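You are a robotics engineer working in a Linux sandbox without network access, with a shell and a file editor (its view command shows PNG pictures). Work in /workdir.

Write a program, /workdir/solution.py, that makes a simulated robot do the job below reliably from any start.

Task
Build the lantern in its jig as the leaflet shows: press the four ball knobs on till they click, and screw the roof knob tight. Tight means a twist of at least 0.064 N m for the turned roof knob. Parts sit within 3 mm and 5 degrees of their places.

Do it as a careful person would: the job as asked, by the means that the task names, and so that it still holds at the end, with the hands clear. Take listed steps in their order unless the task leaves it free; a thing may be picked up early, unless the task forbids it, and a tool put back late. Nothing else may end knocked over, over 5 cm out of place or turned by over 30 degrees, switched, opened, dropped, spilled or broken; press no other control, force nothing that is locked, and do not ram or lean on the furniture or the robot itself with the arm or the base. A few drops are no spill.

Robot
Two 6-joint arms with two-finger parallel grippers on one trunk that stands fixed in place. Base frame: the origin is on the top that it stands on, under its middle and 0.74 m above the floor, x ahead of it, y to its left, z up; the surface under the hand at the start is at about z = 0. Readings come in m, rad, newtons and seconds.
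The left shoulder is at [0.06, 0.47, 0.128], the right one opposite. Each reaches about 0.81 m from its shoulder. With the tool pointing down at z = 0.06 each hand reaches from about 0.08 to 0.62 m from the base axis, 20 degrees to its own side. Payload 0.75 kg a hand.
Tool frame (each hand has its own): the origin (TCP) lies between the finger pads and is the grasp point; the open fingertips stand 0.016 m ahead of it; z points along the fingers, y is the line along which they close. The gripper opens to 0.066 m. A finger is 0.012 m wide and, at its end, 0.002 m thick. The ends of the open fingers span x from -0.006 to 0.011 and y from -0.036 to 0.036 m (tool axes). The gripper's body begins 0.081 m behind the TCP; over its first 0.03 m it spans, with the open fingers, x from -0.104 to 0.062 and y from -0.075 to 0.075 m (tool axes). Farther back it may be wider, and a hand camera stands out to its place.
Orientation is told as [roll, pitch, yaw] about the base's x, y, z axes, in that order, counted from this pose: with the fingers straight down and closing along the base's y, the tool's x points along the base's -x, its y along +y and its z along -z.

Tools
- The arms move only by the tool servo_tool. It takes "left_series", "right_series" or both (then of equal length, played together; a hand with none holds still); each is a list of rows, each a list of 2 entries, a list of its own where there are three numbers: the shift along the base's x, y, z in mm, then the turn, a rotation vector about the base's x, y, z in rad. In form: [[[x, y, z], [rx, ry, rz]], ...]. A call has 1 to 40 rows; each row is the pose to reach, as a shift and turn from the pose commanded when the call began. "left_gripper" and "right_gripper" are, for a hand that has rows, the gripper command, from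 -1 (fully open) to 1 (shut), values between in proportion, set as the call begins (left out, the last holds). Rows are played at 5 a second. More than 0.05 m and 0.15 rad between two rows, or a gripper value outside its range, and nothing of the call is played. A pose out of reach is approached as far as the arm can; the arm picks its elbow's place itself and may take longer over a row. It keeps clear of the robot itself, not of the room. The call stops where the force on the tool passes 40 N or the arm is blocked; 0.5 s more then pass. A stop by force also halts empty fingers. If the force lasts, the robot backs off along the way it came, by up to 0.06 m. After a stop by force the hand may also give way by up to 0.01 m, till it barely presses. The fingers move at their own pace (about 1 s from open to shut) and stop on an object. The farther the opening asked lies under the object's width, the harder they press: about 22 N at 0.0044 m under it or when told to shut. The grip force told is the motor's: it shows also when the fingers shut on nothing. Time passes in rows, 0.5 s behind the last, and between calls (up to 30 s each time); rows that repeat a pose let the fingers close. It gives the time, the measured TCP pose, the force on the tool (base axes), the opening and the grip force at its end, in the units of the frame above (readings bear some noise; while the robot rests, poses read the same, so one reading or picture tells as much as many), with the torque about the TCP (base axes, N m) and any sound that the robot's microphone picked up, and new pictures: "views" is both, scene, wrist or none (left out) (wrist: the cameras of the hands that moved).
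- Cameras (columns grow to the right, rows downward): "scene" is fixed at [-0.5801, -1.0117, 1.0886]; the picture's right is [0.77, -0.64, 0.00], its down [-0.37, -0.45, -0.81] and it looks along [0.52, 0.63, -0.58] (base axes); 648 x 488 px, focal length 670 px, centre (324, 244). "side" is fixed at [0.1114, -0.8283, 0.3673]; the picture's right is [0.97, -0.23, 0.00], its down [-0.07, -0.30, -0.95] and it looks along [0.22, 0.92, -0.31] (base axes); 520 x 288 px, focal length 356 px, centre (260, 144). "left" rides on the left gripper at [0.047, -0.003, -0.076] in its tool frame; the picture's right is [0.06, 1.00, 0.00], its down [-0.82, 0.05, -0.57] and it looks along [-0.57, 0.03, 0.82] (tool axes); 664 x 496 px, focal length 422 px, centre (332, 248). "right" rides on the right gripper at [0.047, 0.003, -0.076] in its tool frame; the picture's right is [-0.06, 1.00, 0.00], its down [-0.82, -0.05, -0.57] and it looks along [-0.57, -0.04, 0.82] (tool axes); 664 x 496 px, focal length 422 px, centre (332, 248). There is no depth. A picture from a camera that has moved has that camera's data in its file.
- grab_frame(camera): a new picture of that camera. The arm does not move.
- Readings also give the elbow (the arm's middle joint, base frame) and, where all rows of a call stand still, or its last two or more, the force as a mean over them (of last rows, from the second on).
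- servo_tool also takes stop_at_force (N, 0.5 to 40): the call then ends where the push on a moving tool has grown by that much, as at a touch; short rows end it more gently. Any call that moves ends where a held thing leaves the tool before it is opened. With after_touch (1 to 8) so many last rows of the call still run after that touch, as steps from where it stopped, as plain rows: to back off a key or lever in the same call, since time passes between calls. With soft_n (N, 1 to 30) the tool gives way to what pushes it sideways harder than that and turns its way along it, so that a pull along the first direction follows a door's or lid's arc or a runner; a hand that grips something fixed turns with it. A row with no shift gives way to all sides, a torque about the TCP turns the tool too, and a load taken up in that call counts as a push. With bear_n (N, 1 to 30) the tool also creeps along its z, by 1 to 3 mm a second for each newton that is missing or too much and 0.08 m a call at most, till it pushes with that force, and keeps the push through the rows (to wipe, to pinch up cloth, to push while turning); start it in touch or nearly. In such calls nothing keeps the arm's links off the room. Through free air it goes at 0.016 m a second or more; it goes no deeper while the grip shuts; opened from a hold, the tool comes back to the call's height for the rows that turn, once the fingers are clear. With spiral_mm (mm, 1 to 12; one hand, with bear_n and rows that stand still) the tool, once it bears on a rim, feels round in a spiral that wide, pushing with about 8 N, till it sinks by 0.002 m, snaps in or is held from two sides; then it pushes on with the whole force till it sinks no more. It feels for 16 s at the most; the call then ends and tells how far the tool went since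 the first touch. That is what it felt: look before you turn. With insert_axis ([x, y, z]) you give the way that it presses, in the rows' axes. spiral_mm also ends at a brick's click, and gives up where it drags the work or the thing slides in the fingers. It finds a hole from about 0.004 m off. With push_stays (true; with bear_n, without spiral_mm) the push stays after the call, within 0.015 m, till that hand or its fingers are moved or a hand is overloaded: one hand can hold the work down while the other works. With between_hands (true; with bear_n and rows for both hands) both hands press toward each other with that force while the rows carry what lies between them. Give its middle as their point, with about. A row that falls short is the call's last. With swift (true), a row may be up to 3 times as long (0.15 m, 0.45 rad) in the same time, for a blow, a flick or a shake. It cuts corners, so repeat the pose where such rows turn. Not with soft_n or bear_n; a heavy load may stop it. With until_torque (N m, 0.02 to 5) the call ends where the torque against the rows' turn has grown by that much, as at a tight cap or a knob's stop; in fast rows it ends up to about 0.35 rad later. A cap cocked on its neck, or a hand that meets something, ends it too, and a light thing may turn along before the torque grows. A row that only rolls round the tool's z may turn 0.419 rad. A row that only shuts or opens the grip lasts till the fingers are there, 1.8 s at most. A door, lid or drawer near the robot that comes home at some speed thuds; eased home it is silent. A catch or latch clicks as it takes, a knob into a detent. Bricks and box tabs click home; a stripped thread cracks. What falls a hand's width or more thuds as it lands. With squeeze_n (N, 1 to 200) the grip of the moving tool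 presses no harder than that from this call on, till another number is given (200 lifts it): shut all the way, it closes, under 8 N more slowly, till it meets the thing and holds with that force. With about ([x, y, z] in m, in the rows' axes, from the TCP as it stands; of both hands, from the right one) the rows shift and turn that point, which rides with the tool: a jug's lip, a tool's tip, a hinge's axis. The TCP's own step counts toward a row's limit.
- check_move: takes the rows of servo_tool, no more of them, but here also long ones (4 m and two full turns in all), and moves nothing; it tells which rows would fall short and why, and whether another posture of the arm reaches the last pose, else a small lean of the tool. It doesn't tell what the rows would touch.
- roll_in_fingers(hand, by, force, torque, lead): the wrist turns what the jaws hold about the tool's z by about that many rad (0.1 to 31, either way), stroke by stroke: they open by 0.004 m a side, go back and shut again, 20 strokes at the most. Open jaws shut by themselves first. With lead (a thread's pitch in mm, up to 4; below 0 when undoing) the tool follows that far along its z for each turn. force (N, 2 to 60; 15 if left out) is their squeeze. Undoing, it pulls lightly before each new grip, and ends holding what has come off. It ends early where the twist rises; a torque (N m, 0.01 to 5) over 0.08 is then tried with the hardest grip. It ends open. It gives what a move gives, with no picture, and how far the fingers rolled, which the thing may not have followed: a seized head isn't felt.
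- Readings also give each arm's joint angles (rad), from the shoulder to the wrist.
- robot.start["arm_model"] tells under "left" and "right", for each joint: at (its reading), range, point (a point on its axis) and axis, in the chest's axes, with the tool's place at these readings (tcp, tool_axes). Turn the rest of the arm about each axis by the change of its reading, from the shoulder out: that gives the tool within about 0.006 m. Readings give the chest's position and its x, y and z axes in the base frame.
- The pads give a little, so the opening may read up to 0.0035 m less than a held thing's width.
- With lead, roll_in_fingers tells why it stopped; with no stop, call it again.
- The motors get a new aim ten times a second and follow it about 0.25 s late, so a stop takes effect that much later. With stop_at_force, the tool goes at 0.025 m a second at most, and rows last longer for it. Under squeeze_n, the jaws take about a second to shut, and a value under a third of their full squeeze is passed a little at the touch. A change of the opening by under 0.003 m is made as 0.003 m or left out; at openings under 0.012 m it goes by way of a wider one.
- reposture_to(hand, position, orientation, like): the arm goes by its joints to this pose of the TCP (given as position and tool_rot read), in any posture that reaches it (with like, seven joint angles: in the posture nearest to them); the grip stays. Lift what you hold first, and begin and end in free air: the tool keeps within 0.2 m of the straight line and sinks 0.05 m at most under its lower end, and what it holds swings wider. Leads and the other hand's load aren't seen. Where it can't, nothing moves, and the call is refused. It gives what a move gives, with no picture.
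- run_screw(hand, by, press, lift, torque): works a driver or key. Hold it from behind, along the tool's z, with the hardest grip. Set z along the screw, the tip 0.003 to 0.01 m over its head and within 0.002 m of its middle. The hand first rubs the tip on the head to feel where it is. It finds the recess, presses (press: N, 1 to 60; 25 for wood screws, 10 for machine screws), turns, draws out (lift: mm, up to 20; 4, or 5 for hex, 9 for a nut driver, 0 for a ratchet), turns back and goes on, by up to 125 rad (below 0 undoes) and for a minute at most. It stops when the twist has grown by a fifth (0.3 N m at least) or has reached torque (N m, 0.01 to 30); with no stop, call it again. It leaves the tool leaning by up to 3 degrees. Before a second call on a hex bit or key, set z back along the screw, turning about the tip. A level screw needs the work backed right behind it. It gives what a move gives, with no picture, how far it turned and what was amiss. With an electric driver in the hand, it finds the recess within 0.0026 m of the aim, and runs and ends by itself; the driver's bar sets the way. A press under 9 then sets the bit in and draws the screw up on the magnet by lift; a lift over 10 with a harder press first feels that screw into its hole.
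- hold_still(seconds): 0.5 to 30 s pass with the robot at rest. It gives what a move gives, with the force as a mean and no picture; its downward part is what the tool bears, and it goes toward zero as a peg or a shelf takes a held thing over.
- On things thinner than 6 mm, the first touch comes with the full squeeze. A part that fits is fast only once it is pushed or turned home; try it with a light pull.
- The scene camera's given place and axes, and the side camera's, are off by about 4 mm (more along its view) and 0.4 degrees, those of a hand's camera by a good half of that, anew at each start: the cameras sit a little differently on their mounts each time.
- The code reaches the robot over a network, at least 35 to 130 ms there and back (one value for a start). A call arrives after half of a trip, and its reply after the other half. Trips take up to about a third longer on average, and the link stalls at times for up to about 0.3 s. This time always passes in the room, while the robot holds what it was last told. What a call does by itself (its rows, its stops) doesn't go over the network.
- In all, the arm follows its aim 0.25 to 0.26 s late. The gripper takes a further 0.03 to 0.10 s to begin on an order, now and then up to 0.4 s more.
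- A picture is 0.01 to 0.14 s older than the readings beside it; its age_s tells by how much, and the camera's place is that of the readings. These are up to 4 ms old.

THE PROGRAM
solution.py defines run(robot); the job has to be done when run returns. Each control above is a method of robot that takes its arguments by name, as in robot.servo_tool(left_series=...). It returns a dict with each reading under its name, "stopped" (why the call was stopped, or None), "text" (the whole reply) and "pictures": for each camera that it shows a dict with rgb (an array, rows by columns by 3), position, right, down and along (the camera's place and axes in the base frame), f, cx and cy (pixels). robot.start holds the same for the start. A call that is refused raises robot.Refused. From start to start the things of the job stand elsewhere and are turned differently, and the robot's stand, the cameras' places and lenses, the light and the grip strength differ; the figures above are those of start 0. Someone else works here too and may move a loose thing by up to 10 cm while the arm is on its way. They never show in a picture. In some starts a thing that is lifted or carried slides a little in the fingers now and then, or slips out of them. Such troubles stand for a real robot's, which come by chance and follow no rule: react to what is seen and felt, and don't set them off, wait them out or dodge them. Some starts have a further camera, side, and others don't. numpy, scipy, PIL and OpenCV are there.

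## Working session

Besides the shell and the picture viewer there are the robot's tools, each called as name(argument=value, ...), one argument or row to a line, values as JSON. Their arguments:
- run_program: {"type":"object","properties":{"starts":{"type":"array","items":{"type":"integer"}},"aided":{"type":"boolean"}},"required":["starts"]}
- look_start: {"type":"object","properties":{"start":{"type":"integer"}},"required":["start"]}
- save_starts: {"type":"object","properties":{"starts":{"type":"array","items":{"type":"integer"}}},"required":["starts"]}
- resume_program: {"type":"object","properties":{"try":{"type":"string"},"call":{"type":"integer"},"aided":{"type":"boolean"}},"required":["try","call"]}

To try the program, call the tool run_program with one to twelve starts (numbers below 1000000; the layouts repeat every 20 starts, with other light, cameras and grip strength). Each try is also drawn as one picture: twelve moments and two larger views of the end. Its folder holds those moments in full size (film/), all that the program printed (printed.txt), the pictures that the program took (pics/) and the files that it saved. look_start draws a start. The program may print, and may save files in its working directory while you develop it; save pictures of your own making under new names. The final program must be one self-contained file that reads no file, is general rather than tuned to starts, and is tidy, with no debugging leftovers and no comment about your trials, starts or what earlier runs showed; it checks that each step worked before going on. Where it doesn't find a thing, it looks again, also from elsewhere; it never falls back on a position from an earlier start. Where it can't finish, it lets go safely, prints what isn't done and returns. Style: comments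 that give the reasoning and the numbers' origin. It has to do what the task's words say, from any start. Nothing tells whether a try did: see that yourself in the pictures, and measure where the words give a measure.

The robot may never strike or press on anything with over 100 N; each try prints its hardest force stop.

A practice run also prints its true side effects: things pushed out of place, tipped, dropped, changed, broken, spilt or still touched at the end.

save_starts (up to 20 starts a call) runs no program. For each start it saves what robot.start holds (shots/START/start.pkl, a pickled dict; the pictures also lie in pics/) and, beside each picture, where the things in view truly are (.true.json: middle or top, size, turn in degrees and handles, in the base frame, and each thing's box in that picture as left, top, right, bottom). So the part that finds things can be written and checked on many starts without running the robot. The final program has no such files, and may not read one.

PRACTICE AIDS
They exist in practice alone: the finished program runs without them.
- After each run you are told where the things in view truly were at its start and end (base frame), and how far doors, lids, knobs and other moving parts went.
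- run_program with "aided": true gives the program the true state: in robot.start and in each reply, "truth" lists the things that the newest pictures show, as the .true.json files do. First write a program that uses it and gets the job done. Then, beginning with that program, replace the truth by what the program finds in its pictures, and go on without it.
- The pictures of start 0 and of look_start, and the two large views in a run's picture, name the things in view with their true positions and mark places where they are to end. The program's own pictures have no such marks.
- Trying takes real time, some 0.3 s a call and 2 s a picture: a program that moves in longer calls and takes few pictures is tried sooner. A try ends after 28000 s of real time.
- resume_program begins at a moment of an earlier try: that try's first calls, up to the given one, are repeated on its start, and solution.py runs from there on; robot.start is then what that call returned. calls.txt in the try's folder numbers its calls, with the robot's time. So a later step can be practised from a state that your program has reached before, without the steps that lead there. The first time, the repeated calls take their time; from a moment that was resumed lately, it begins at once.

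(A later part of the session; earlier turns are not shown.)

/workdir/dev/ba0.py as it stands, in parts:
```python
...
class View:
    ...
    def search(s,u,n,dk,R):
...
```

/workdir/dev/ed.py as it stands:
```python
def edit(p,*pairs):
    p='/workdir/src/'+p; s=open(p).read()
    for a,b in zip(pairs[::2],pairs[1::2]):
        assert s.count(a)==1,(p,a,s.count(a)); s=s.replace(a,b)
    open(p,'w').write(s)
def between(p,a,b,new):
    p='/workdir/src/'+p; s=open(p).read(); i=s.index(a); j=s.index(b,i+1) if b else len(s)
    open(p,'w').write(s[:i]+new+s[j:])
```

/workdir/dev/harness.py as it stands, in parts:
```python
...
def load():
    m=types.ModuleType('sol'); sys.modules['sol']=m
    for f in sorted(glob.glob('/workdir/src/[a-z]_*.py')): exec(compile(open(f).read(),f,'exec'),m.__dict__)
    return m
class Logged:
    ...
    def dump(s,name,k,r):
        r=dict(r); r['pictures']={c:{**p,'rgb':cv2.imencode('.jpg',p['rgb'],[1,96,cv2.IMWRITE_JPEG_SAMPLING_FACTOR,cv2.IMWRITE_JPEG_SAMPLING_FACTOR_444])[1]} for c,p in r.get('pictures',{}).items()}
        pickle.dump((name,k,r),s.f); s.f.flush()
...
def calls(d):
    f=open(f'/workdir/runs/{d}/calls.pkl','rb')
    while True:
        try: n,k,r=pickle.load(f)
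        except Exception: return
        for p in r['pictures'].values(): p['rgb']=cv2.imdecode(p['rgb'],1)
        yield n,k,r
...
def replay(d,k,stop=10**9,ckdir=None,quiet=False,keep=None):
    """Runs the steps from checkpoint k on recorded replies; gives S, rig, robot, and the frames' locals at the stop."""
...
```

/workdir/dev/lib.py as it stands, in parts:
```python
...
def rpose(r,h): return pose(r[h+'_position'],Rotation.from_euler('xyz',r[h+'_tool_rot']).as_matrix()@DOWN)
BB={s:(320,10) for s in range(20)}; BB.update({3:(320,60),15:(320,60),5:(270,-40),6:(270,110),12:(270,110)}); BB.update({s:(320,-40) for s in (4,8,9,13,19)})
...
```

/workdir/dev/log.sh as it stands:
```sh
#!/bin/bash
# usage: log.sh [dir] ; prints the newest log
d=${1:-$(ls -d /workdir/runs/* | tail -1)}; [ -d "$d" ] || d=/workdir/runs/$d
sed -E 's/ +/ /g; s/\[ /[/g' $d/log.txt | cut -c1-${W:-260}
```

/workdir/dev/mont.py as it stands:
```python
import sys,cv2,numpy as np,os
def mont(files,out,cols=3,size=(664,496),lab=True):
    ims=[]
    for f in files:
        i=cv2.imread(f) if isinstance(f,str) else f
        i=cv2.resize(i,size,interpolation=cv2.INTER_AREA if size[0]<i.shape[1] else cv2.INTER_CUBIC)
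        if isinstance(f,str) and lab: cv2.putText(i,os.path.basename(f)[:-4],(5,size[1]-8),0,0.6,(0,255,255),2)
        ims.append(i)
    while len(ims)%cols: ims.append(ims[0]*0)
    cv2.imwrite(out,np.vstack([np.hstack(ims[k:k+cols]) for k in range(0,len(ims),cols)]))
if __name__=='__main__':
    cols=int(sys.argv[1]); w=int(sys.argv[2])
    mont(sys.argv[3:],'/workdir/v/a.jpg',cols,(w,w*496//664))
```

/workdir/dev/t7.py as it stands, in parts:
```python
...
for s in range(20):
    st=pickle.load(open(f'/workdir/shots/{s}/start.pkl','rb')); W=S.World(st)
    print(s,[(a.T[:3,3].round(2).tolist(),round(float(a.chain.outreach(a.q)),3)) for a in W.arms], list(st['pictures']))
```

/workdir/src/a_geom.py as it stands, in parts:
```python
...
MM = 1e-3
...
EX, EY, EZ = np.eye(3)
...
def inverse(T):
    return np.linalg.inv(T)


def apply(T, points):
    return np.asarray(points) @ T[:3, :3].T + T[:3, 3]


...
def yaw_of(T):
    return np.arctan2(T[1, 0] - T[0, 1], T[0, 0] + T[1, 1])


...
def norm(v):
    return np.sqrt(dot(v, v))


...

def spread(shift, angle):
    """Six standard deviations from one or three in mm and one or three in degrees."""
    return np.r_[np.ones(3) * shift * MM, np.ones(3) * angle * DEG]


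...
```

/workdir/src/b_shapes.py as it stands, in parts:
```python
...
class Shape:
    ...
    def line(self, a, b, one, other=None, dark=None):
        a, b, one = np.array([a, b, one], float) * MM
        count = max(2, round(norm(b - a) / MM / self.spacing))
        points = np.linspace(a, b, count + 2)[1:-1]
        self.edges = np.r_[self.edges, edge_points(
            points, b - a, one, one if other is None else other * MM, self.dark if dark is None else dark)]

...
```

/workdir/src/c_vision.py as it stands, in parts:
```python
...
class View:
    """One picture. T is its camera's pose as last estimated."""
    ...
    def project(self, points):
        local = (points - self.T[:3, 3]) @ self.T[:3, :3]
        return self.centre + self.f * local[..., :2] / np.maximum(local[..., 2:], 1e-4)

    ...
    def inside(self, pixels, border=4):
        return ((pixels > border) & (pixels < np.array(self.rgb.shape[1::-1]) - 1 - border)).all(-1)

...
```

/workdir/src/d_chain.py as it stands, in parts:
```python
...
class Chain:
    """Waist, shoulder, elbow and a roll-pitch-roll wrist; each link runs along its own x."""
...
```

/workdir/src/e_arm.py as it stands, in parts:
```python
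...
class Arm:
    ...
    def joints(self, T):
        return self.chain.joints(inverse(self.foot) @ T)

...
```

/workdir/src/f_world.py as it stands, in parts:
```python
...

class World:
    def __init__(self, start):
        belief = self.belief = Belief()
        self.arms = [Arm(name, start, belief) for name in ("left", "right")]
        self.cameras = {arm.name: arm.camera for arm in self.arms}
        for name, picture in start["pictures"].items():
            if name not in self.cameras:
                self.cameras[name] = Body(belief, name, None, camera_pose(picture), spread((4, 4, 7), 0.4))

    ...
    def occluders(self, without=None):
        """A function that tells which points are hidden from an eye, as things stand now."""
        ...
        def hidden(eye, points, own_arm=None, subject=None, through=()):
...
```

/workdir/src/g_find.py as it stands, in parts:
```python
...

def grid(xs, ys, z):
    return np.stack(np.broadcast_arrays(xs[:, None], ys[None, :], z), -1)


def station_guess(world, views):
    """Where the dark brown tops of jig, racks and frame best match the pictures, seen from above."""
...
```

View /workdir/v/a.jpg

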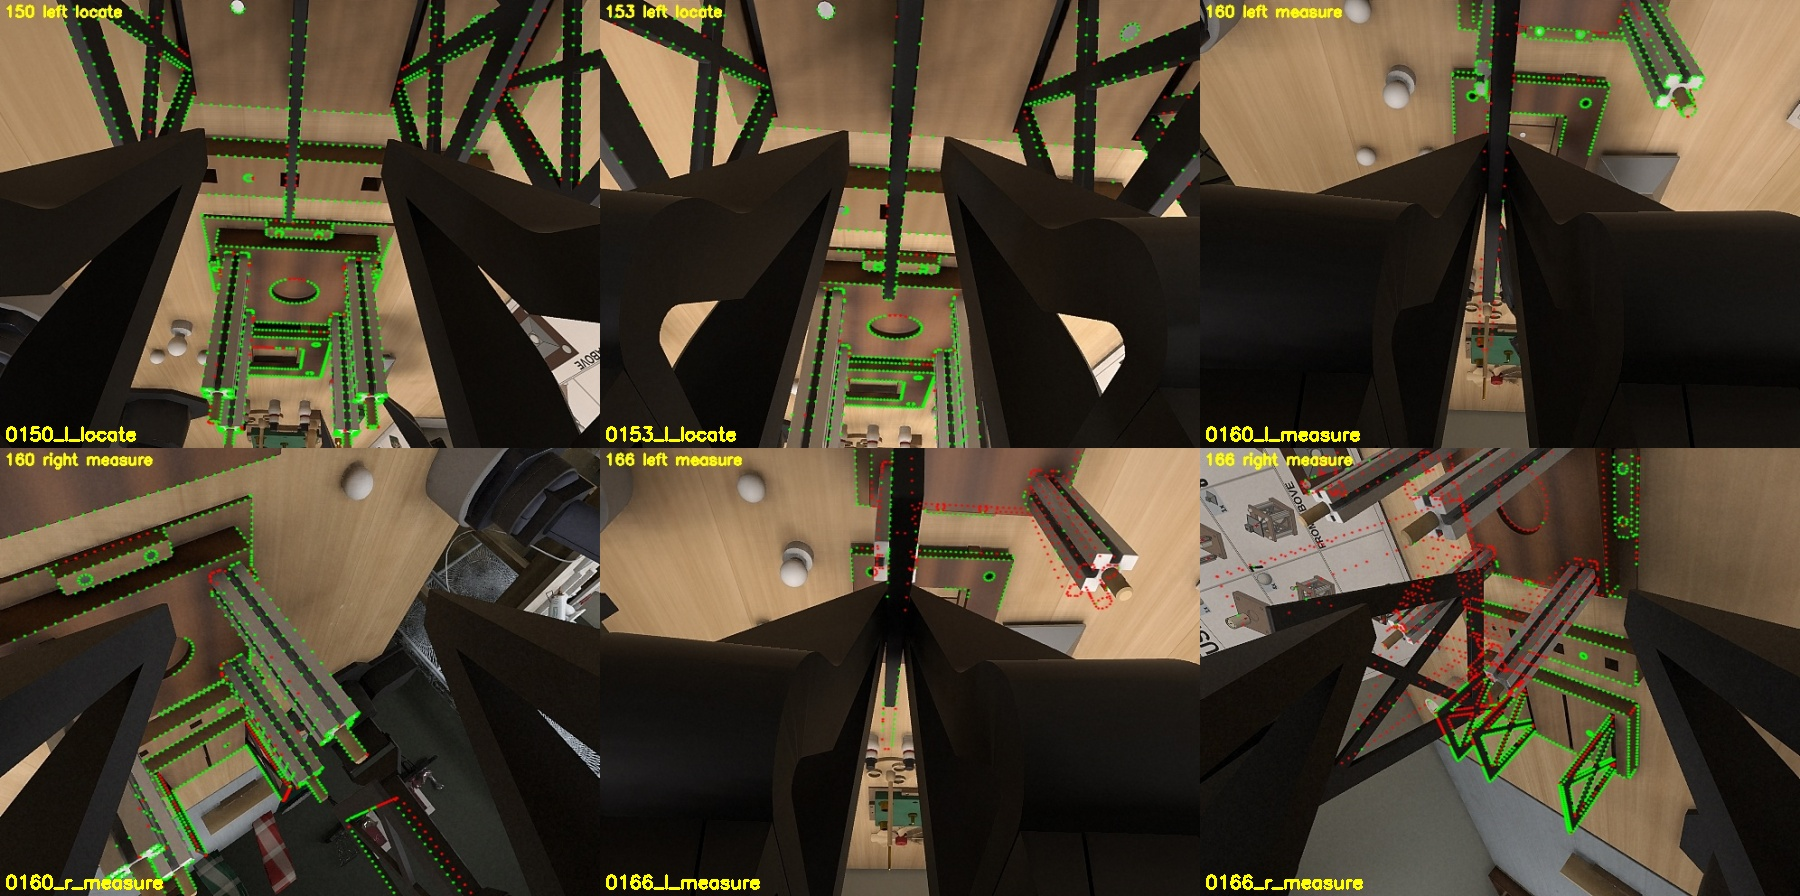

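```bash
cd /workdir && cat > dev/stat.py <<'E'
import sys,glob,re
for d in sorted(glob.glob(f'/workdir/runs/{sys.argv[1]}*')):
    out=[];cur=None
    for l in open(d+'/log.txt'):
        t=int(l.split()[0].split('/')[1]) if re.match(r'\d+/',l) else t
        if 'FETCH' in l:
            m=re.search(r'FETCH (.*) (left|right) lean (\S+)',l); cur=dict(n=m[1].replace('roof knob','kn')[:2]+m[2][0].upper(),t=t,p=0,s=[],e=t); out.append(cur)
        elif cur:
            if 'peck 4.0' in l: cur['p']+=1
            if 'measure' in l: cur['s'].append(max(map(int,re.search(r'\[([^]]*)\]',l)[1].split())))
            if 'CHECKPOINT' in l or 'FAIL' in l: cur['e']=t; cur=None
    print(d.split('start')[1],' '.join('%s:%d/%d/%d'%(c['n'],c['e']-c['t'],c['p'],min(c['s'],default=0)) for c in out))
E
python3 dev/stat.py 016; for d in runs/016*; do dev/log.sh $d | grep PLACED | sed -E 's/^[0-9/]+ PLACED ([a-z]+)[a-z ]* (\[[0-9 ]+\]) (\[[0-9, ]*\]).*/\1\2\3/' | tr '\n' ' '; echo; done; for s in 24; do dev/log.sh 016_start$s | sed -n '/CHECKPOINT 6/,/CHECKPOINT 7/p' | grep -vE "peck (4|7|10)" | cut -c1-190 | head -30; done
```

```text
20 poL:79/2/75 poL:55/1/71 poL:65/1/75 poL:73/1/71 paL:63/1/74 frR:83/1/69 baR:67/1/83 roR:70/2/62 knL:67/1/80
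21 poL:74/1/85 poL:64/1/75 poL:56/1/79 poL:67/1/79 paL:66/1/83 frR:66/1/72 baR:63/1/89 roR:66/1/72 knL:70/2/79
22 poL:78/2/78 poL:68/1/73 poL:61/1/77 poL:77/1/80 paL:81/1/80 frR:74/1/73 baL:85/1/88 roR:80/1/73 knL:58/1/68
post[78 78][96, 163] post[80 80][103, 106] post[78 78][118, 119] post[84 84][131, 148] panel[81 81][92, 183] frame[69 69][270, 62] ball[88][31, 36] roof[72 72][208, 134] 
post[84 84][72, 148] post[76 76][112, 77] post[85 85][119, 89] post[86 86][130, 86] panel[84 84][100, 236] frame[76 76][277, 67] ball[87 87][31, 36] roof[81 82][208, 131] 
post[80 80][101, 77] post[85 85][111, 56] post[79 79][132, 134] post[80 80][130, 142] panel[79 79][85, 249] frame[69 69][263, 73] ball[86 86][36, 36] roof[81 81][209, 139] 
post[87 87][108, 143] post[81 82][121, 85] post[82 82][116, 136] post[85 85][130, 139] 
post[86 86][96, 118] post[87 86][104, 55] post[83 83][98, 148] post[83 83][118, 138] panel[77 77][40, 211] frame[84 84][244, 71] ball[92][34, 36] roof[82 82][155, 141] 
post[82 82][103, 151] post[83 83][111, 144] post[83 83][129, 140] post[78 78][131, 142] panel[75 76][63, 214] frame[72 72][227, 70] ball[88][28, 36] roof[82 82][228, 130] 
post[79 79][118, 151] post[81 81][130, 123] post[80 80][131, 137] post[80 80][131, 148] panel[83 83][91, 236] frame[78 78][83, 263] ball[80 81][32, 36] roof[90][205, 125] 
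post[86 86][72, 86] post[81 80][112, 48] post[82 82][129, 141] post[84 84][131, 141] panel[80 80][108, 166] frame[75 75][278, 68] ball[93][31, 36] roof[88][208, 134] 
post[84 84][100, 151] post[79 76][105, 96] post[79 79][112, 147] post[81 81][119, 148] panel[74 74][43, 204] frame[75 74][240, 68] ball[83 84][31, 36] roof[76 76][222, 128] 
post[80 80][103, 92] post[86 86][107, 144] post[82 82][129, 148] post[81 81][131, 115] panel[80 80][106, 254] frame[81 81][278, 67] ball[91][36, 36] roof[89][210, 115] 
post[79 79][120, 120] post[85 85][130, 116] post[87 87][130, 100] post[85 85][130, 139] panel[77 77][93, 210] frame[84 84][80, 275] ball[91][36, 31] roof[89][236, 123] 
post[88][100, 150] post[80 81][121, 84] post[80 80][115, 101] post[85 85][130, 87] panel[76 76][89, 229] frame[87 87][70, 72] ball[85 85][32, 36] roof[86 86][199, 121] 
290/477 CHECKPOINT 6 cpu 32
290/477 FETCH panel left lean -30 cost 0.9 [0.0 0.0 104.0]
293/486 locate panel [49 56] [40] marks [87] by [-0.0 0.1 1.6 0.0 0.0 -0.2]
294/488 settle 0 [0.9 0.1 1.7 -0.2 -0.1 0.1]
296/491 locate panel [84 84] [90] marks [84] by [0.6 -0.0 -1.8 -0.2 -0.4 0.0]
297/492 settle 1 [-0.7 0.2 -0.6 0.1 0.0 -0.0]
298/494 gripped 3.2 23.8N [0.6 0.0 0.5 -0.1 0.2 0.3]
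305/508 measure panel [71 71 71] [83, 98] marks [85, 83] by [0.4 -0.9 1.3 -0.2 -0.3 0.1] hand [1.2 0.1 -0.8 0.3 0.2 0.0]
307/512 settle 2 [-0.7 0.1 2.0 -0.2 0.1 -0.1]
312/527 measure panel [77 77 77] [153, 98] marks [84, 81] by [-0.1 0.7 -0.2 0.3 0.1 -0.1] hand [1.0 0.1 -0.7 0.2 -0.1 0.0]
313/528 settle 1 [0.1 -0.3 0.6 -0.2 -0.2 -0.0]
316/532 measure panel [77 77 77] [158, 98] marks [86, 83] by [-0.1 -0.1 -0.1 0.0 0.1 -0.0] hand [1.1 0.1 -0.6 0.1 -0.2 0.0]
316/532 settle 0 [-0.2 -0.4 -0.5 -0.2 -0.1 -0.0]
319/535 measure panel [78 78 78] [155, 99] marks [85, 82] by [-0.1 0.0 -0.0 -0.0 0.0 0.0] hand [1.0 0.1 -0.6 0.1 -0.2 0.0]
324/542 settle 5 [0.4 -0.1 -0.4 -0.2 -0.2 0.1]
327/544 measure panel [75 75 75] [176, 99] marks [85, 83] by [0.1 0.2 -0.1 0.0 -0.0 0.0] hand [0.9 0.1 -0.5 0.1 -0.2 0.0]
327/544 gaps [-0.2 -0.0 -8.2 0.2 -0.0 -6.8]
328/547 stage [1.5 -0.5 -2.8 -0.0 0.0 0.3]
329/550 stage [0.6 0.9 1.9 -0.0 -0.2 0.2]
330/552 stage [0.5 0.4 1.3 -0.1 -0.1 0.3]
331/554 lowered 2 [-0.3 -0.4 0.9 -0.2 -0.0 -0.2] [1.4, -3.4, 1.0]
334/558 PLACED panel [77 77] [40, 211] marks [86, 87] by [0.2 0.0 -0.2 0.0 -0.2 0.3]
334/558 CHECKPOINT 7 cpu 38Traceback (most recent call last):
  File "/workdir/dev/stat.py", line 10, in <module>
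    if 'measure' in l: cur['s'].append(max(map(int,re.search(r'\[([^]]*)\]',l)[1].split())))
                                       ~~~^^^^^^^^^^^^^^^^^^^^^^^^^^^^^^^^^^^^^^^^^^^^^^^^^
ValueError: invalid literal for int() with base 10: "'set_in:229',"
```

```bash
cd /workdir && mv dev/stat.py dev/stats.py; sed -i "s/if 'measure' in l/if ' measure ' in l/" dev/stats.py; python3 dev/stats.py 016 | tail -9; dev/log.sh 016_start24 | sed -n '/CHECKPOINT 2/,/CHECKPOINT 3/p' | grep -vE "peck (7|10)" | cut -c1-170 | head -32
```

```text
23 poL:71/1/78 poL:53/1/78 poL:60/1/77 poL:65/2/82 paL:40/0/24
24 poL:117/4/78 poL:183/10/79 poL:55/2/75 poL:67/1/78 paL:81/3/71 frR:73/1/82 baR:80/1/88 roR:73/1/81 knR:76/1/82
25 poL:55/1/77 poL:51/1/75 poL:54/1/77 poL:82/1/80 paL:68/1/86 frR:73/1/74 baR:71/1/92 roR:70/1/79 knR:60/1/73
26 poL:63/1/76 poL:56/1/80 poL:71/1/78 poL:75/1/77 paL:73/1/80 frL:70/1/75 baR:120/4/80 roR:64/1/81 knL:72/1/74
27 poL:64/1/83 poL:97/3/74 poL:58/1/78 poL:57/1/77 paL:71/1/83 frR:65/1/69 baR:80/1/88 roR:63/1/77 knR:61/2/79
28 poL:145/7/74 poL:52/1/73 poL:55/1/71 poL:65/1/77 paL:66/1/74 frR:74/1/73 baR:65/1/85 roR:57/1/73 knR:73/1/80
31 poL:111/5/74 poL:81/3/77 poL:61/1/77 poL:68/1/75 paL:80/1/81 frR:82/1/82 baR:78/1/76 roR:58/1/80 knL:62/1/80
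32 poL:49/1/77 poL:57/1/80 poL:64/1/78 poL:58/1/79 paL:67/1/82 frL:79/1/76 baR:0/0/0 baL:65/1/88 roR:76/1/79 knL:66/1/76
35 poL:89/3/73 poL:56/1/77 poL:63/1/76 poL:76/1/79 paL:77/1/80 frR:63/1/78 baR:150/8/79 roR:60/1/76 knL:60/1/80
24/55 CHECKPOINT 2 cpu 8
24/55 FETCH post left lean 35 cost 1.4 [0.0 0.0 94.0]
26/64 locate post [79 83] [92] marks [80] by [-0.1 -0.1 0.2 -0.1 0.1 -0.0]
27/66 settle 0 [0.3 0.8 0.4 -0.0 -0.1 0.2]
29/68 locate post [79 78] [89] marks [81] by [-0.1 0.2 0.1 0.2 0.1 -0.1]
30/70 settle 1 [-0.7 0.8 -0.1 0.1 0.3 -0.1]
31/72 gripped 21.6 24.1N [0.7 -0.8 0.1 -0.1 -0.3 0.1]
36/84 measure post [80 80 80] [127, 89] marks [83, 96] by [-0.8 0.6 -0.3 0.0 0.5 0.1] hand [0.6 -0.0 -0.4 0.3 0.0 -0.3]
38/87 settle 2 [-0.2 0.3 -0.3 0.5 0.2 -0.1]
44/103 measure post [80 80 80] [90, 88] marks [82, 92] by [0.2 -0.3 0.2 -0.2 -0.1 0.0] hand [0.5 0.0 -0.3 0.3 -0.2 -0.3]
50/111 settle 6 [0.4 -0.3 0.8 -0.2 0.0 0.1]
51/112 peck 4.0 [0.4 -1.4 4.8] [-0.1 1.1 -7.5 0.2 1.6 -5.5]
53/114 measure post [78 78 78] [92, 91] marks [83, 90] by [0.3 0.1 0.2 -0.0 -0.1 0.0] hand [0.4 0.1 -0.2 0.2 -0.2 -0.3]
56/118 settle 3 [-0.2 -0.3 -0.8 -0.1 0.1 -0.2]
57/119 peck 4.0 [1.1 -1.3 5.0] [0.1 2.5 -5.8 -0.7 0.2 -0.6]
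59/121 measure post [81 81 81] [90, 91] marks [83, 92] by [0.1 -0.1 0.0 0.0 -0.0 0.0] hand [0.3 0.1 -0.1 0.2 -0.2 -0.3]
73/138 settle 14 [-0.5 1.3 0.0 0.5 0.1 0.1]
74/139 peck 4.0 [-0.1 1.2 0.6] [-0.1 6.3 -7.3 6.4 14.5 -4.1]
80/151 measure post [80 80 80] [110, 91] marks [82, 95] by [-0.1 -0.2 -0.2 0.0 0.0 -0.2] hand [0.3 0.0 0.0 0.3 -0.2 -0.2]
86/159 settle 6 [-0.4 0.1 -0.3 -0.0 -0.1 -0.2]
87/160 peck 4.0 [0.1 0.1 0.6] [0.5 2.2 5.2 -1.8 -2.7 0.2]
90/163 peck 13.0 [-0.2 0.3 -9.9] [-0.7 19.3 4.5 -0.8 -6.8 5.4]
91/164 measure post [83 83 83] [95, 91] marks [82, 83] by [0.1 -0.4 0.0 -0.2 -0.1 -0.1] hand [0.3 0.0 0.0 0.3 -0.4 -0.1]
91/164 gaps [-0.3 -0.3 -9.9]
92/165 stage [0.2 -1.6 0.4 -0.4 0.0 0.0]
93/167 lowered 2 [-0.8 0.4 0.4 -0.2 0.1 -0.1] [6.4, -9.1, 3.6]
96/172 PLACED post [86 86] [96, 118] marks [90, 83] by [-0.3 -0.3 0.1 -0.0 0.1 -0.1]
96/172 CHECKPOINT 3 cpu 13
```

```bash
cd /workdir && export OMP_NUM_THREADS=1 OPENBLAS_NUM_THREADS=1 && cat > dev/an4.py <<'E'
from lib import *
import re
def raw(d):
    f=open(d+'/calls.pkl','rb')
    while True:
        try: n,k,r=pickle.load(f)
        except Exception: return
        r['pictures']={c:{**p,'rgb':None} for c,p in r['pictures'].items()}
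        yield n,k,r
if __name__=='__main__':
  rows=[]
  for d in sorted(glob.glob(f'/workdir/runs/{sys.argv[1]}*')):
    C=[r for _,_,r in raw(d)]; ch={h:Chain(C[0]['arm_model'][h],C[0]['chest position']) for h in('left','right')}; cur=None
    for l in open(d+'/log.txt'):
        if 'FETCH' in l: m=re.search(r'FETCH (.*) (left|right) lean (\S+)',l); cur=[m[1],m[2],int(m[3]),0,0,0]; ms=0
        elif cur:
            n=int(l.split('/')[0])
            if ' measure ' in l: ms+=1
            if 'peck 4.0' in l: cur[3]+=1
            if 'settle' in l and ms>1: cur[4]+=int(l.split()[2])
            if 'peck' in l: q=ch[cur[1]].joints(rpose(C[n],cur[1]))/DEG
            if 'CHECKPOINT' in l: rows.append((q[2],q[4],*cur,d[-2:])); cur=None
  rows.sort()
  for part in np.array_split(np.arange(len(rows)),10):
    R=[rows[i] for i in part]; print('elbow %.0f-%.0f pecks %.1f settle/peck %.1f'%(R[0][0],R[-1][0],np.mean([r[5] for r in R]),sum(r[6] for r in R)/sum(r[5] for r in R)),' '.join('%s%d(w%.0f)'%(r[2][:2],r[5],r[1]) for r in R if r[5]>1))
E
cd dev; python3 an4.py 016; cd ..; dev/log.sh 016_start35 | sed -n '/CHECKPOINT 8/,/CHECKPOINT 9/p' | grep -E "peck|gaps|FETCH" | cut -c1-100 | head -24
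```

```text
elbow 34-45 pecks 2.7 settle/peck 4.4 po4(w63) po7(w63) ba8(w64) ba4(w49)
elbow 46-49 pecks 2.5 settle/peck 5.0 po2(w65) po10(w66) po5(w65) ro2(w77) po3(w74)
elbow 49-52 pecks 1.4 settle/peck 4.6 ro2(w75) po2(w62) po3(w73)
elbow 52-54 pecks 1.3 settle/peck 4.8 pa3(w73) ro2(w74)
elbow 54-56 pecks 1.3 settle/peck 3.7 po2(w71) po3(w68)
elbow 56-58 pecks 1.0 settle/peck 5.0 
elbow 58-63 pecks 1.0 settle/peck 3.5 
elbow 64-71 pecks 1.0 settle/peck 4.0 
elbow 71-75 pecks 1.0 settle/peck 3.3 
elbow 79-105 pecks 1.1 settle/peck 4.6 po2(w70)
269/502 FETCH ball knob right lean 30 cost 1.4 [0.0 0.0 8.5]
295/560 peck 4.0 [-0.4 0.4 2.7] [-0.6 0.6 7.0 3.0 -7.1 -2.8]
299/565 peck 4.0 [-0.1 0.5 3.1] [0.4 -1.0 2.6 -1.3 -6.0 0.5]
302/569 peck 4.0 [-0.3 0.2 2.9] [0.4 2.6 1.5 -0.2 -3.2 -0.1]
318/598 peck 4.0 [0.6 1.4 -0.1] [-0.5 6.5 2.8 1.8 -8.0 -2.4]
319/599 peck 7.0 [0.9 1.2 -1.1] [-0.7 7.4 3.9 0.5 -8.1 -2.1]
324/605 peck 4.0 [0.2 -0.6 1.7] [-1.3 0.9 -1.2 2.2 3.8 -1.9]
333/616 peck 4.0 [-0.2 -0.6 2.1] [0.3 1.0 -1.8 -2.0 3.5 -0.3]
337/627 peck 4.0 [-0.1 0.5 3.2] [-0.4 0.6 1.6 0.3 -4.2 -1.7]
345/636 peck 4.0 [1.2 2.3 -1.3] [-0.5 9.0 -0.8 2.4 -9.8 -0.9]
346/637 peck 7.0 [0.6 1.0 -8.5] [-0.0 18.4 0.5 1.0 -2.5 1.4]
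347/638 gaps [0.5 1.2 -8.6]
```

```bash
cd /workdir/dev && export OMP_NUM_THREADS=1 OPENBLAS_NUM_THREADS=1 && cat > t8.py <<'E'
from lib import *
ims=[]
for s in map(int,sys.argv[1:]):
    st=pickle.load(open(f'/workdir/shots/{s}/start.pkl','rb')); W=World(st); v=View(st['pictures']['scene'],W.cameras['scene']); Z=2
    im=cv2.resize(v.rgb[...,::-1],None,fx=Z,fy=Z,interpolation=cv2.INTER_CUBIC); bx,by=BB[s]
    def L(a,b,c): cv2.line(im,*[tuple(np.int32(v.project(np.array(p)*MM)*Z)) for p in(a,b)],c,1,cv2.LINE_AA)
    for dy,c in((-450,(0,255,0)),(-500,(0,255,255)),(-550,(0,0,255)),(-600,(255,0,0))):
        L((100,by+dy,0),(600,by+dy,0),c)
    for x in 200,300,400,500: L((x,by-450,0),(x,by-600,0),(255,255,255))
    L((500,by-600,0),(500,by-600,100),(255,0,0)); L((500,by-600,100),(500,by-600,200),(255,0,255))
    im=im[380:,660:].copy(); cv2.putText(im,f'{s} {BB[s]}',(5,18),0,.6,(0,255,255),2); ims.append(im)
mont(ims,'/workdir/v/a.jpg',4,(480,450))
E
python3 t8.py 0 1 2 3 4 5 6 12 8 9 13 15
```

```text
(no output)
```

View /workdir/v/a.jpg

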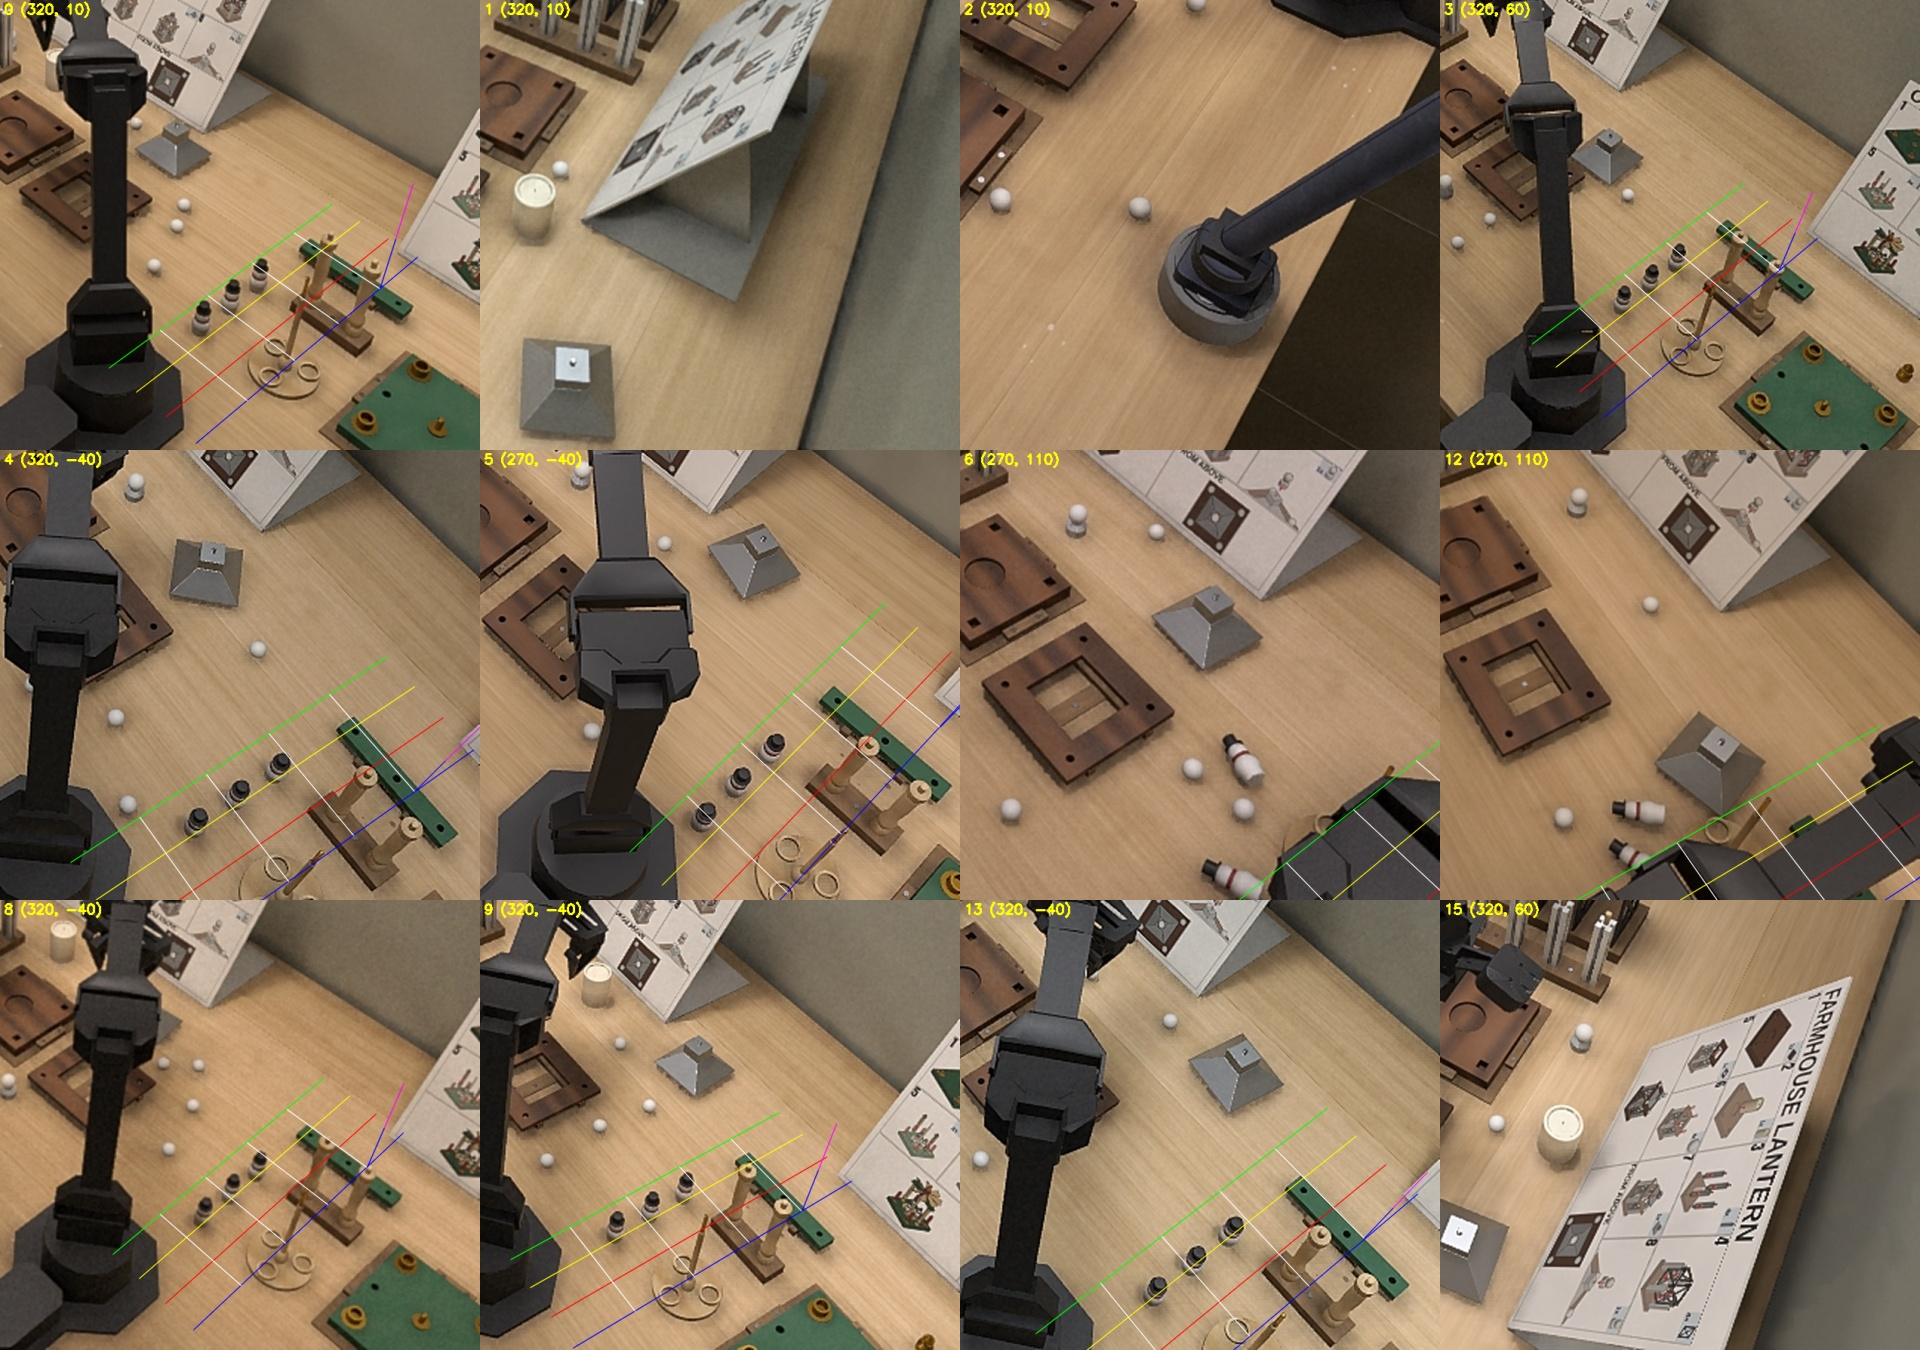

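```bash
cd /workdir/dev && export OMP_NUM_THREADS=1 OPENBLAS_NUM_THREADS=1 && cat > t9.py <<'E'
import harness,numpy as np,cv2,sys,pickle,glob
from mont import mont
from lib import BB
ims=[]
for d in sys.argv[1:]:
    keep=[]; n=pickle.load(open(f'/workdir/runs/{d}/ck2.pkl','rb'))[0] if harness.load() else 0
    S,rig,R,L=harness.replay(d,0,n,quiet=True,keep=keep)
    cells=S.grid(np.arange(0.65,0.05,-.001),np.arange(0,-.6,-.001),0.0); best=[]
    for n,tag,W,views in keep:
        for v in views:
            p=v.project(np.array([.33,-.33,0]))
            if v.inside(p,60): best.append((S.norm(v.T[:3,3]-[.33,-.33,0]),v))
    for _,v in sorted(best,key=lambda b:b[0])[:2]: ims.append(v.rgb[...,::-1])
mont(ims,'/workdir/v/a.jpg',2,(664,496))
for d in sorted(glob.glob('/workdir/runs/016*')):
    W=pickle.load(open(d+'/ck6.pkl','rb'))[1].world; T=S.inverse(W.jig.T)@W.leaflet.T; print(d[-2:],T[:2,3]*1e3,'%.1f'%(S.yaw_of(T)/S.DEG),'doubt %.1f'%(W.leaflet.doubt*1e3),end=' | ')
E
python3 t9.py 016_start26 016_start32
```

```text
20 [263.0   3.6] -0.4 doubt 0.8 | 21 [180.2   4.3] -0.8 doubt 0.7 | 22 [266.1   5.8] 0.3 doubt 0.8 | 23 [259.2  51.7] 1.1 doubt 0.8 | 24 [264.9   0.1] 0.2 doubt 0.7 | 25 [264.8   0.4] 0.0 doubt 0.7 | 26 [265.4   0.7] 0.1 doubt 0.8 | 27 [255.4   8.9] -0.3 doubt 0.7 | 28 [265.4   0.3] 0.2 doubt 0.7 | 31 [260.2 -10.9] -0.2 doubt 0.7 | 32 [260.2 -15.4] 0.8 doubt 0.8 | 35 [ 234.4 -104.0] 0.7 doubt 0.6 | 
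```

View /workdir/v/a.jpg

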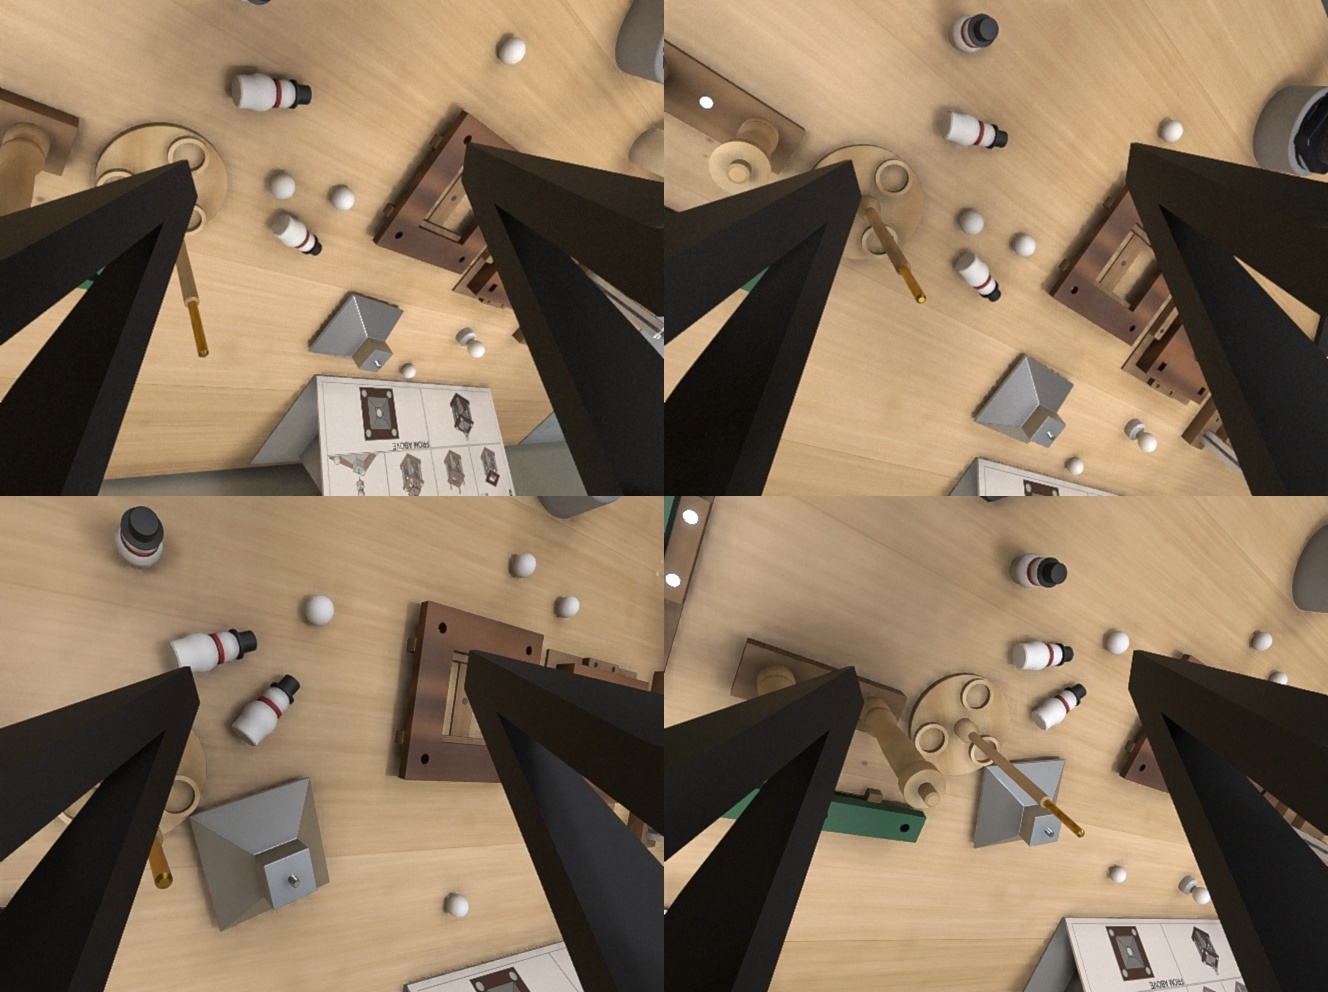

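```bash
cd /workdir/dev && export OMP_NUM_THREADS=1 OPENBLAS_NUM_THREADS=1 && cat > t9.py <<'E'
import harness,numpy as np,cv2,sys,pickle,glob
for s in sys.argv[1:]:
    d='016_start'+s; keep=[]; n=pickle.load(open(f'/workdir/runs/{d}/ck2.pkl','rb'))[0] if harness.load() else 0
    S,rig,R,L=harness.replay(d,0,n,quiet=True,keep=keep); pickle.dump(keep,open(f'/tmp/keep{s}.pkl','wb'))
E
(python3 t9.py 26 32 25 20 23 35 & python3 t9.py 21 22 24 27 28 31; wait); cat > t10.py <<'E'
import harness,numpy as np,cv2,sys,pickle,time
from mont import mont
S=harness.load(); ims=[]
def busy(v):
    pale,bright=v.tones
    log=np.log(bright); k=np.ones((3,3))
    edge=cv2.dilate(log,k)-cv2.erode(log,k)
    return ((abs(pale)>0.2)|(bright<0.3)|(edge>0.07)).astype(np.uint8)
for s in sys.argv[1:]:
    keep=pickle.load(open(f'/tmp/keep{s}.pkl','rb'))
    vs=[v for n,tag,W,views in keep for v in views if v.camera.name=='right']
    for v in vs[1:3]:
        im=v.rgb[...,::-1].copy(); im[busy(v)>0,0]=255; ims.append(im)
mont(ims,'/workdir/v/a.jpg',4,(480,360))
E
python3 t10.py 26 32 25 20
```

```text
Traceback (most recent call last):
  File "/workdir/dev/harness.py", line 82, in replay
    for step in list(rig.steps())[k:]: step()
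                                       ~~~~^^
  File "/workdir/src/j_task.py", line 284, in <lambda>
    out = [self.find_station, lambda: self.survey(world.parts, least=4)]
                                      ~~~~~~~~~~~^^^^^^^^^^^^^^^^^^^^^^
  File "/workdir/src/j_task.py", line 50, in survey
    fit = self.look(arm)
  File "/workdir/src/i_rig.py", line 115, in look
    return self.world.orient({arm.name: reply["pictures"][arm.name] for arm in arms})
                                        ~~~~~~~~~~~~~~~~~^^^^^^^^^^
KeyError: 'left'
Traceback (most recent call last):
  File "/workdir/dev/harness.py", line 82, in replay
    for step in list(rig.steps())[k:]: step()
                                       ~~~~^^
  File "/workdir/src/j_task.py", line 284, in <lambda>
    out = [self.find_station, lambda: self.survey(world.parts, least=4)]
                                      ~~~~~~~~~~~^^^^^^^^^^^^^^^^^^^^^^
  File "/workdir/src/j_task.py", line 50, in survey
    fit = self.look(arm)
  File "/workdir/src/i_rig.py", line 115, in look
    return self.world.orient({arm.name: reply["pictures"][arm.name] for arm in arms})
                                        ~~~~~~~~~~~~~~~~~^^^^^^^^^^
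KeyError: 'left'
```

View /workdir/v/a.jpg

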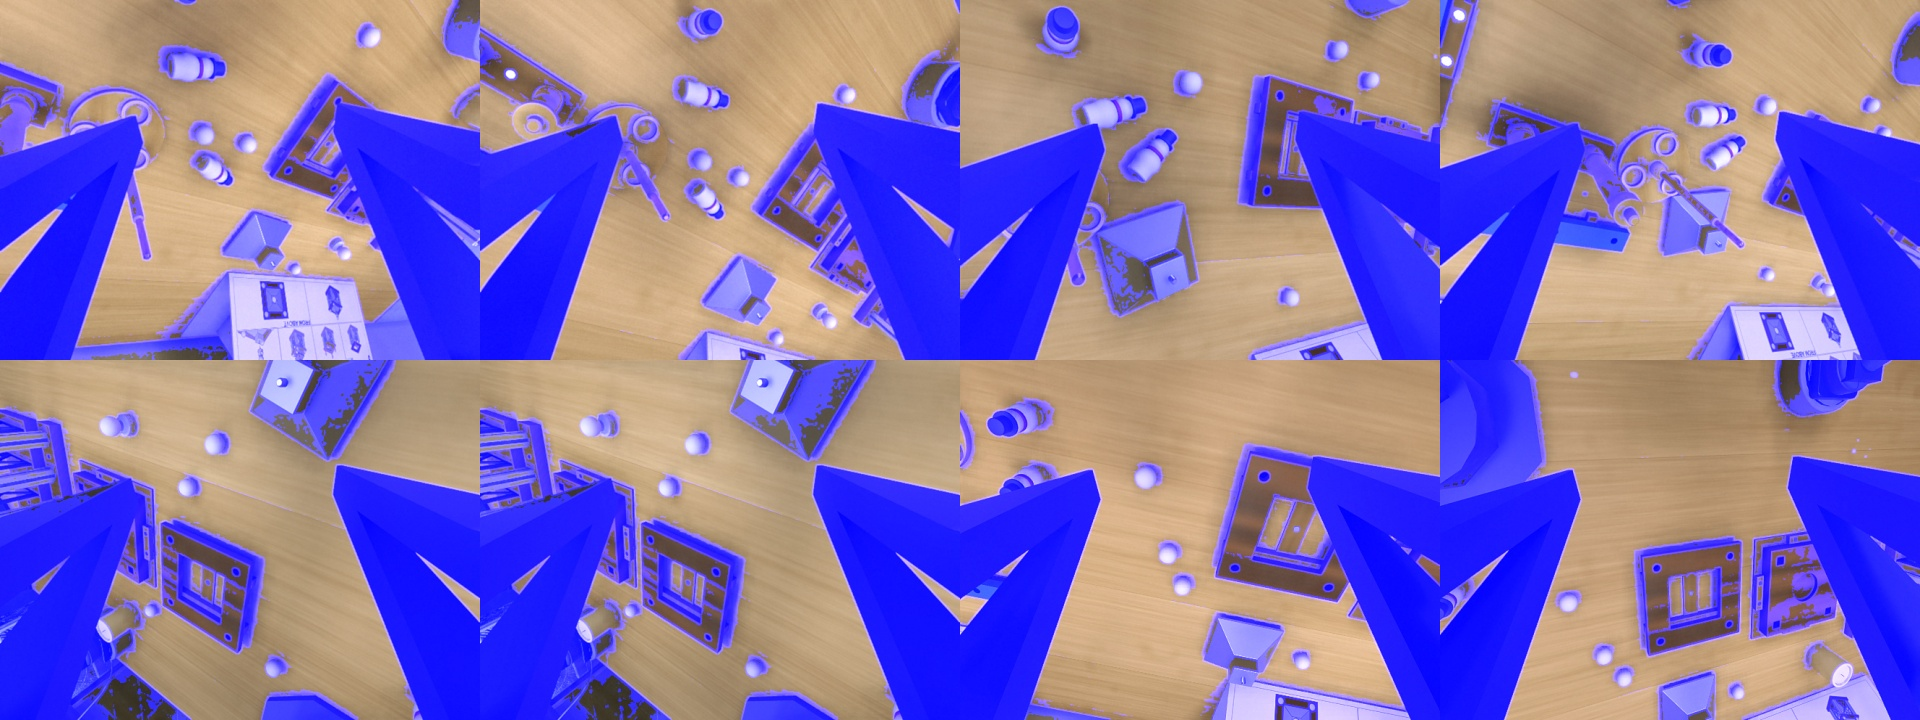

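```bash
cd /workdir/dev && export OMP_NUM_THREADS=1 OPENBLAS_NUM_THREADS=1 && cat > /tmp/e.py <<'E'
import sys; sys.path[:0]=['/workdir/dev']
from ed import *
edit('g_find.py','''def grid(xs, ys, z):
    return np.stack(np.broadcast_arrays(xs[:, None], ys[None, :], z), -1)


''','')
edit('a_geom.py','''def spread(shift''','''def grid(xs, ys, z):
    return np.stack(np.broadcast_arrays(xs[:, None], ys[None, :], z), -1)


def spread(shift''')
edit('f_world.py','''class World:''','''class Clutter:
    """Whatever stands on the bench without a model, as columns. Each starts out at full height
    and is cut off where a picture shows bare bench through it."""
    STEP, RISE, LEVELS = 6 * MM, 20 * MM, 10

    def __init__(self):
        self.cells = grid(np.arange(0, 0.7, self.STEP), np.arange(-0.7, 0.6, self.STEP), self.RISE / 2)
        self.levels = np.full(self.cells.shape[:2], self.LEVELS)
        self.looks = np.zeros_like(self.levels)         # pictures that showed the column's foot
        self.distances = []

    def carve(self, view, hidden):
        pale, bright = view.tones
        # The bench's grain changes the brightness by under 7 % from pixel to pixel; edges do more.
        edges = cv2.morphologyEx(np.log(bright), cv2.MORPH_GRADIENT, np.ones((3, 3)))
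        bare = (abs(pale) < 0.2) & (bright > 0.3) & (edges < 0.07)
        room = cv2.distanceTransform(bare.astype(np.uint8), cv2.DIST_L2, 3) / view.f
        for level in range(self.LEVELS):
            standing = self.levels > level
            standing[standing] = view.inside(view.project(self.cells[standing] + level * self.RISE * EZ))
            points = self.cells[standing] + level * self.RISE * EZ
            columns, rows = view.project(points).round().astype(int).T
            clear = room[rows, columns] * norm(points - view.T[:3, 3]) > 0.8 * self.STEP
            self.levels[standing] = np.where(clear, level, self.levels[standing])
            if level == 0:
                standing[standing] = ~clear
                self.looks[standing] += ~hidden(view.T[:3, 3], points[~clear], view.camera.arm)

    def clear(self, bodies):
        """Takes out what these bodies account for, with the ground between them."""
        corners = np.vstack([apply(body.T, body.shape.corners) for body in bodies])
        hull = cv2.convexHull(((corners - self.cells[0, 0])[:, 1::-1] / self.STEP).round().astype(np.int32))
        ground = cv2.fillConvexPoly(np.zeros(self.levels.shape, np.uint8), hull, 1)
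        self.levels[cv2.polylines(ground, [hull], True, 1, 5) > 0] = 0

    def measure(self):
        """For each level, how far each cell is from the nearest column that reaches it."""
        levels = self.levels * (self.looks > 0)
        self.distances = np.array([cv2.distanceTransform(np.uint8(levels <= level), cv2.DIST_L2, 5)
                                   for level in range(self.LEVELS)]) * self.STEP

    def distance(self, points):
        if not len(self.distances):
            return np.full(len(points), np.inf)
        exact = (points - self.cells[0, 0])[:, :2] / self.STEP
        index = np.clip(exact.round(), 0, np.array(self.levels.shape) - 1).astype(int)
        across = self.distances[:, index[:, 0], index[:, 1]] + norm(exact - index) * self.STEP
        above = np.maximum(points[:, 2] - self.RISE * np.arange(1.5, self.LEVELS + 1)[:, None], 0)
        return np.hypot(across, above).min(0)


class World:''')
E
python3 /tmp/e.py; cat > t10.py <<'E'
import harness,numpy as np,cv2,sys,pickle,time
from mont import mont
S=harness.load(); ims=[]
def cmap(S,C,W,text):
    im=cv2.applyColorMap(np.uint8(C.levels*25),cv2.COLORMAP_JET); im[C.levels==0]=255; im[(C.looks==0)&(C.levels>0)]=190
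    Z=3; im=cv2.resize(im,None,fx=Z,fy=Z,interpolation=0)
    for b in W.bodies:
        c=S.apply(b.T,b.shape.corners); cv2.polylines(im,[cv2.convexHull(np.int32(((c-C.cells[0,0])[:,1::-1]/C.STEP+.5)*Z))],True,(0,0,0))
    im=im[::-1,::-1].copy(); cv2.putText(im,text,(5,18),0,.6,(0,0,0),2); return im
if __name__=='__main__':
  for s in sys.argv[1:]:
    keep=pickle.load(open(f'/tmp/keep{s}.pkl','rb')); C=S.Clutter(); t=time.time()
    for n,tag,W,views in keep:
        C.clear(W.landmarks)
        for b in W.bodies: C.clear([b])
        for v in views: C.carve(v,W.occluders())
    ims.append(cmap(S,C,W,'%s %d %.1f'%(s,len(keep),time.time()-t)))
  mont(ims,'/workdir/v/a.jpg',3,(651,351))
E
python3 t10.py 26 32 25 20 23 35 21 22 24
```

```text
(no output)
```

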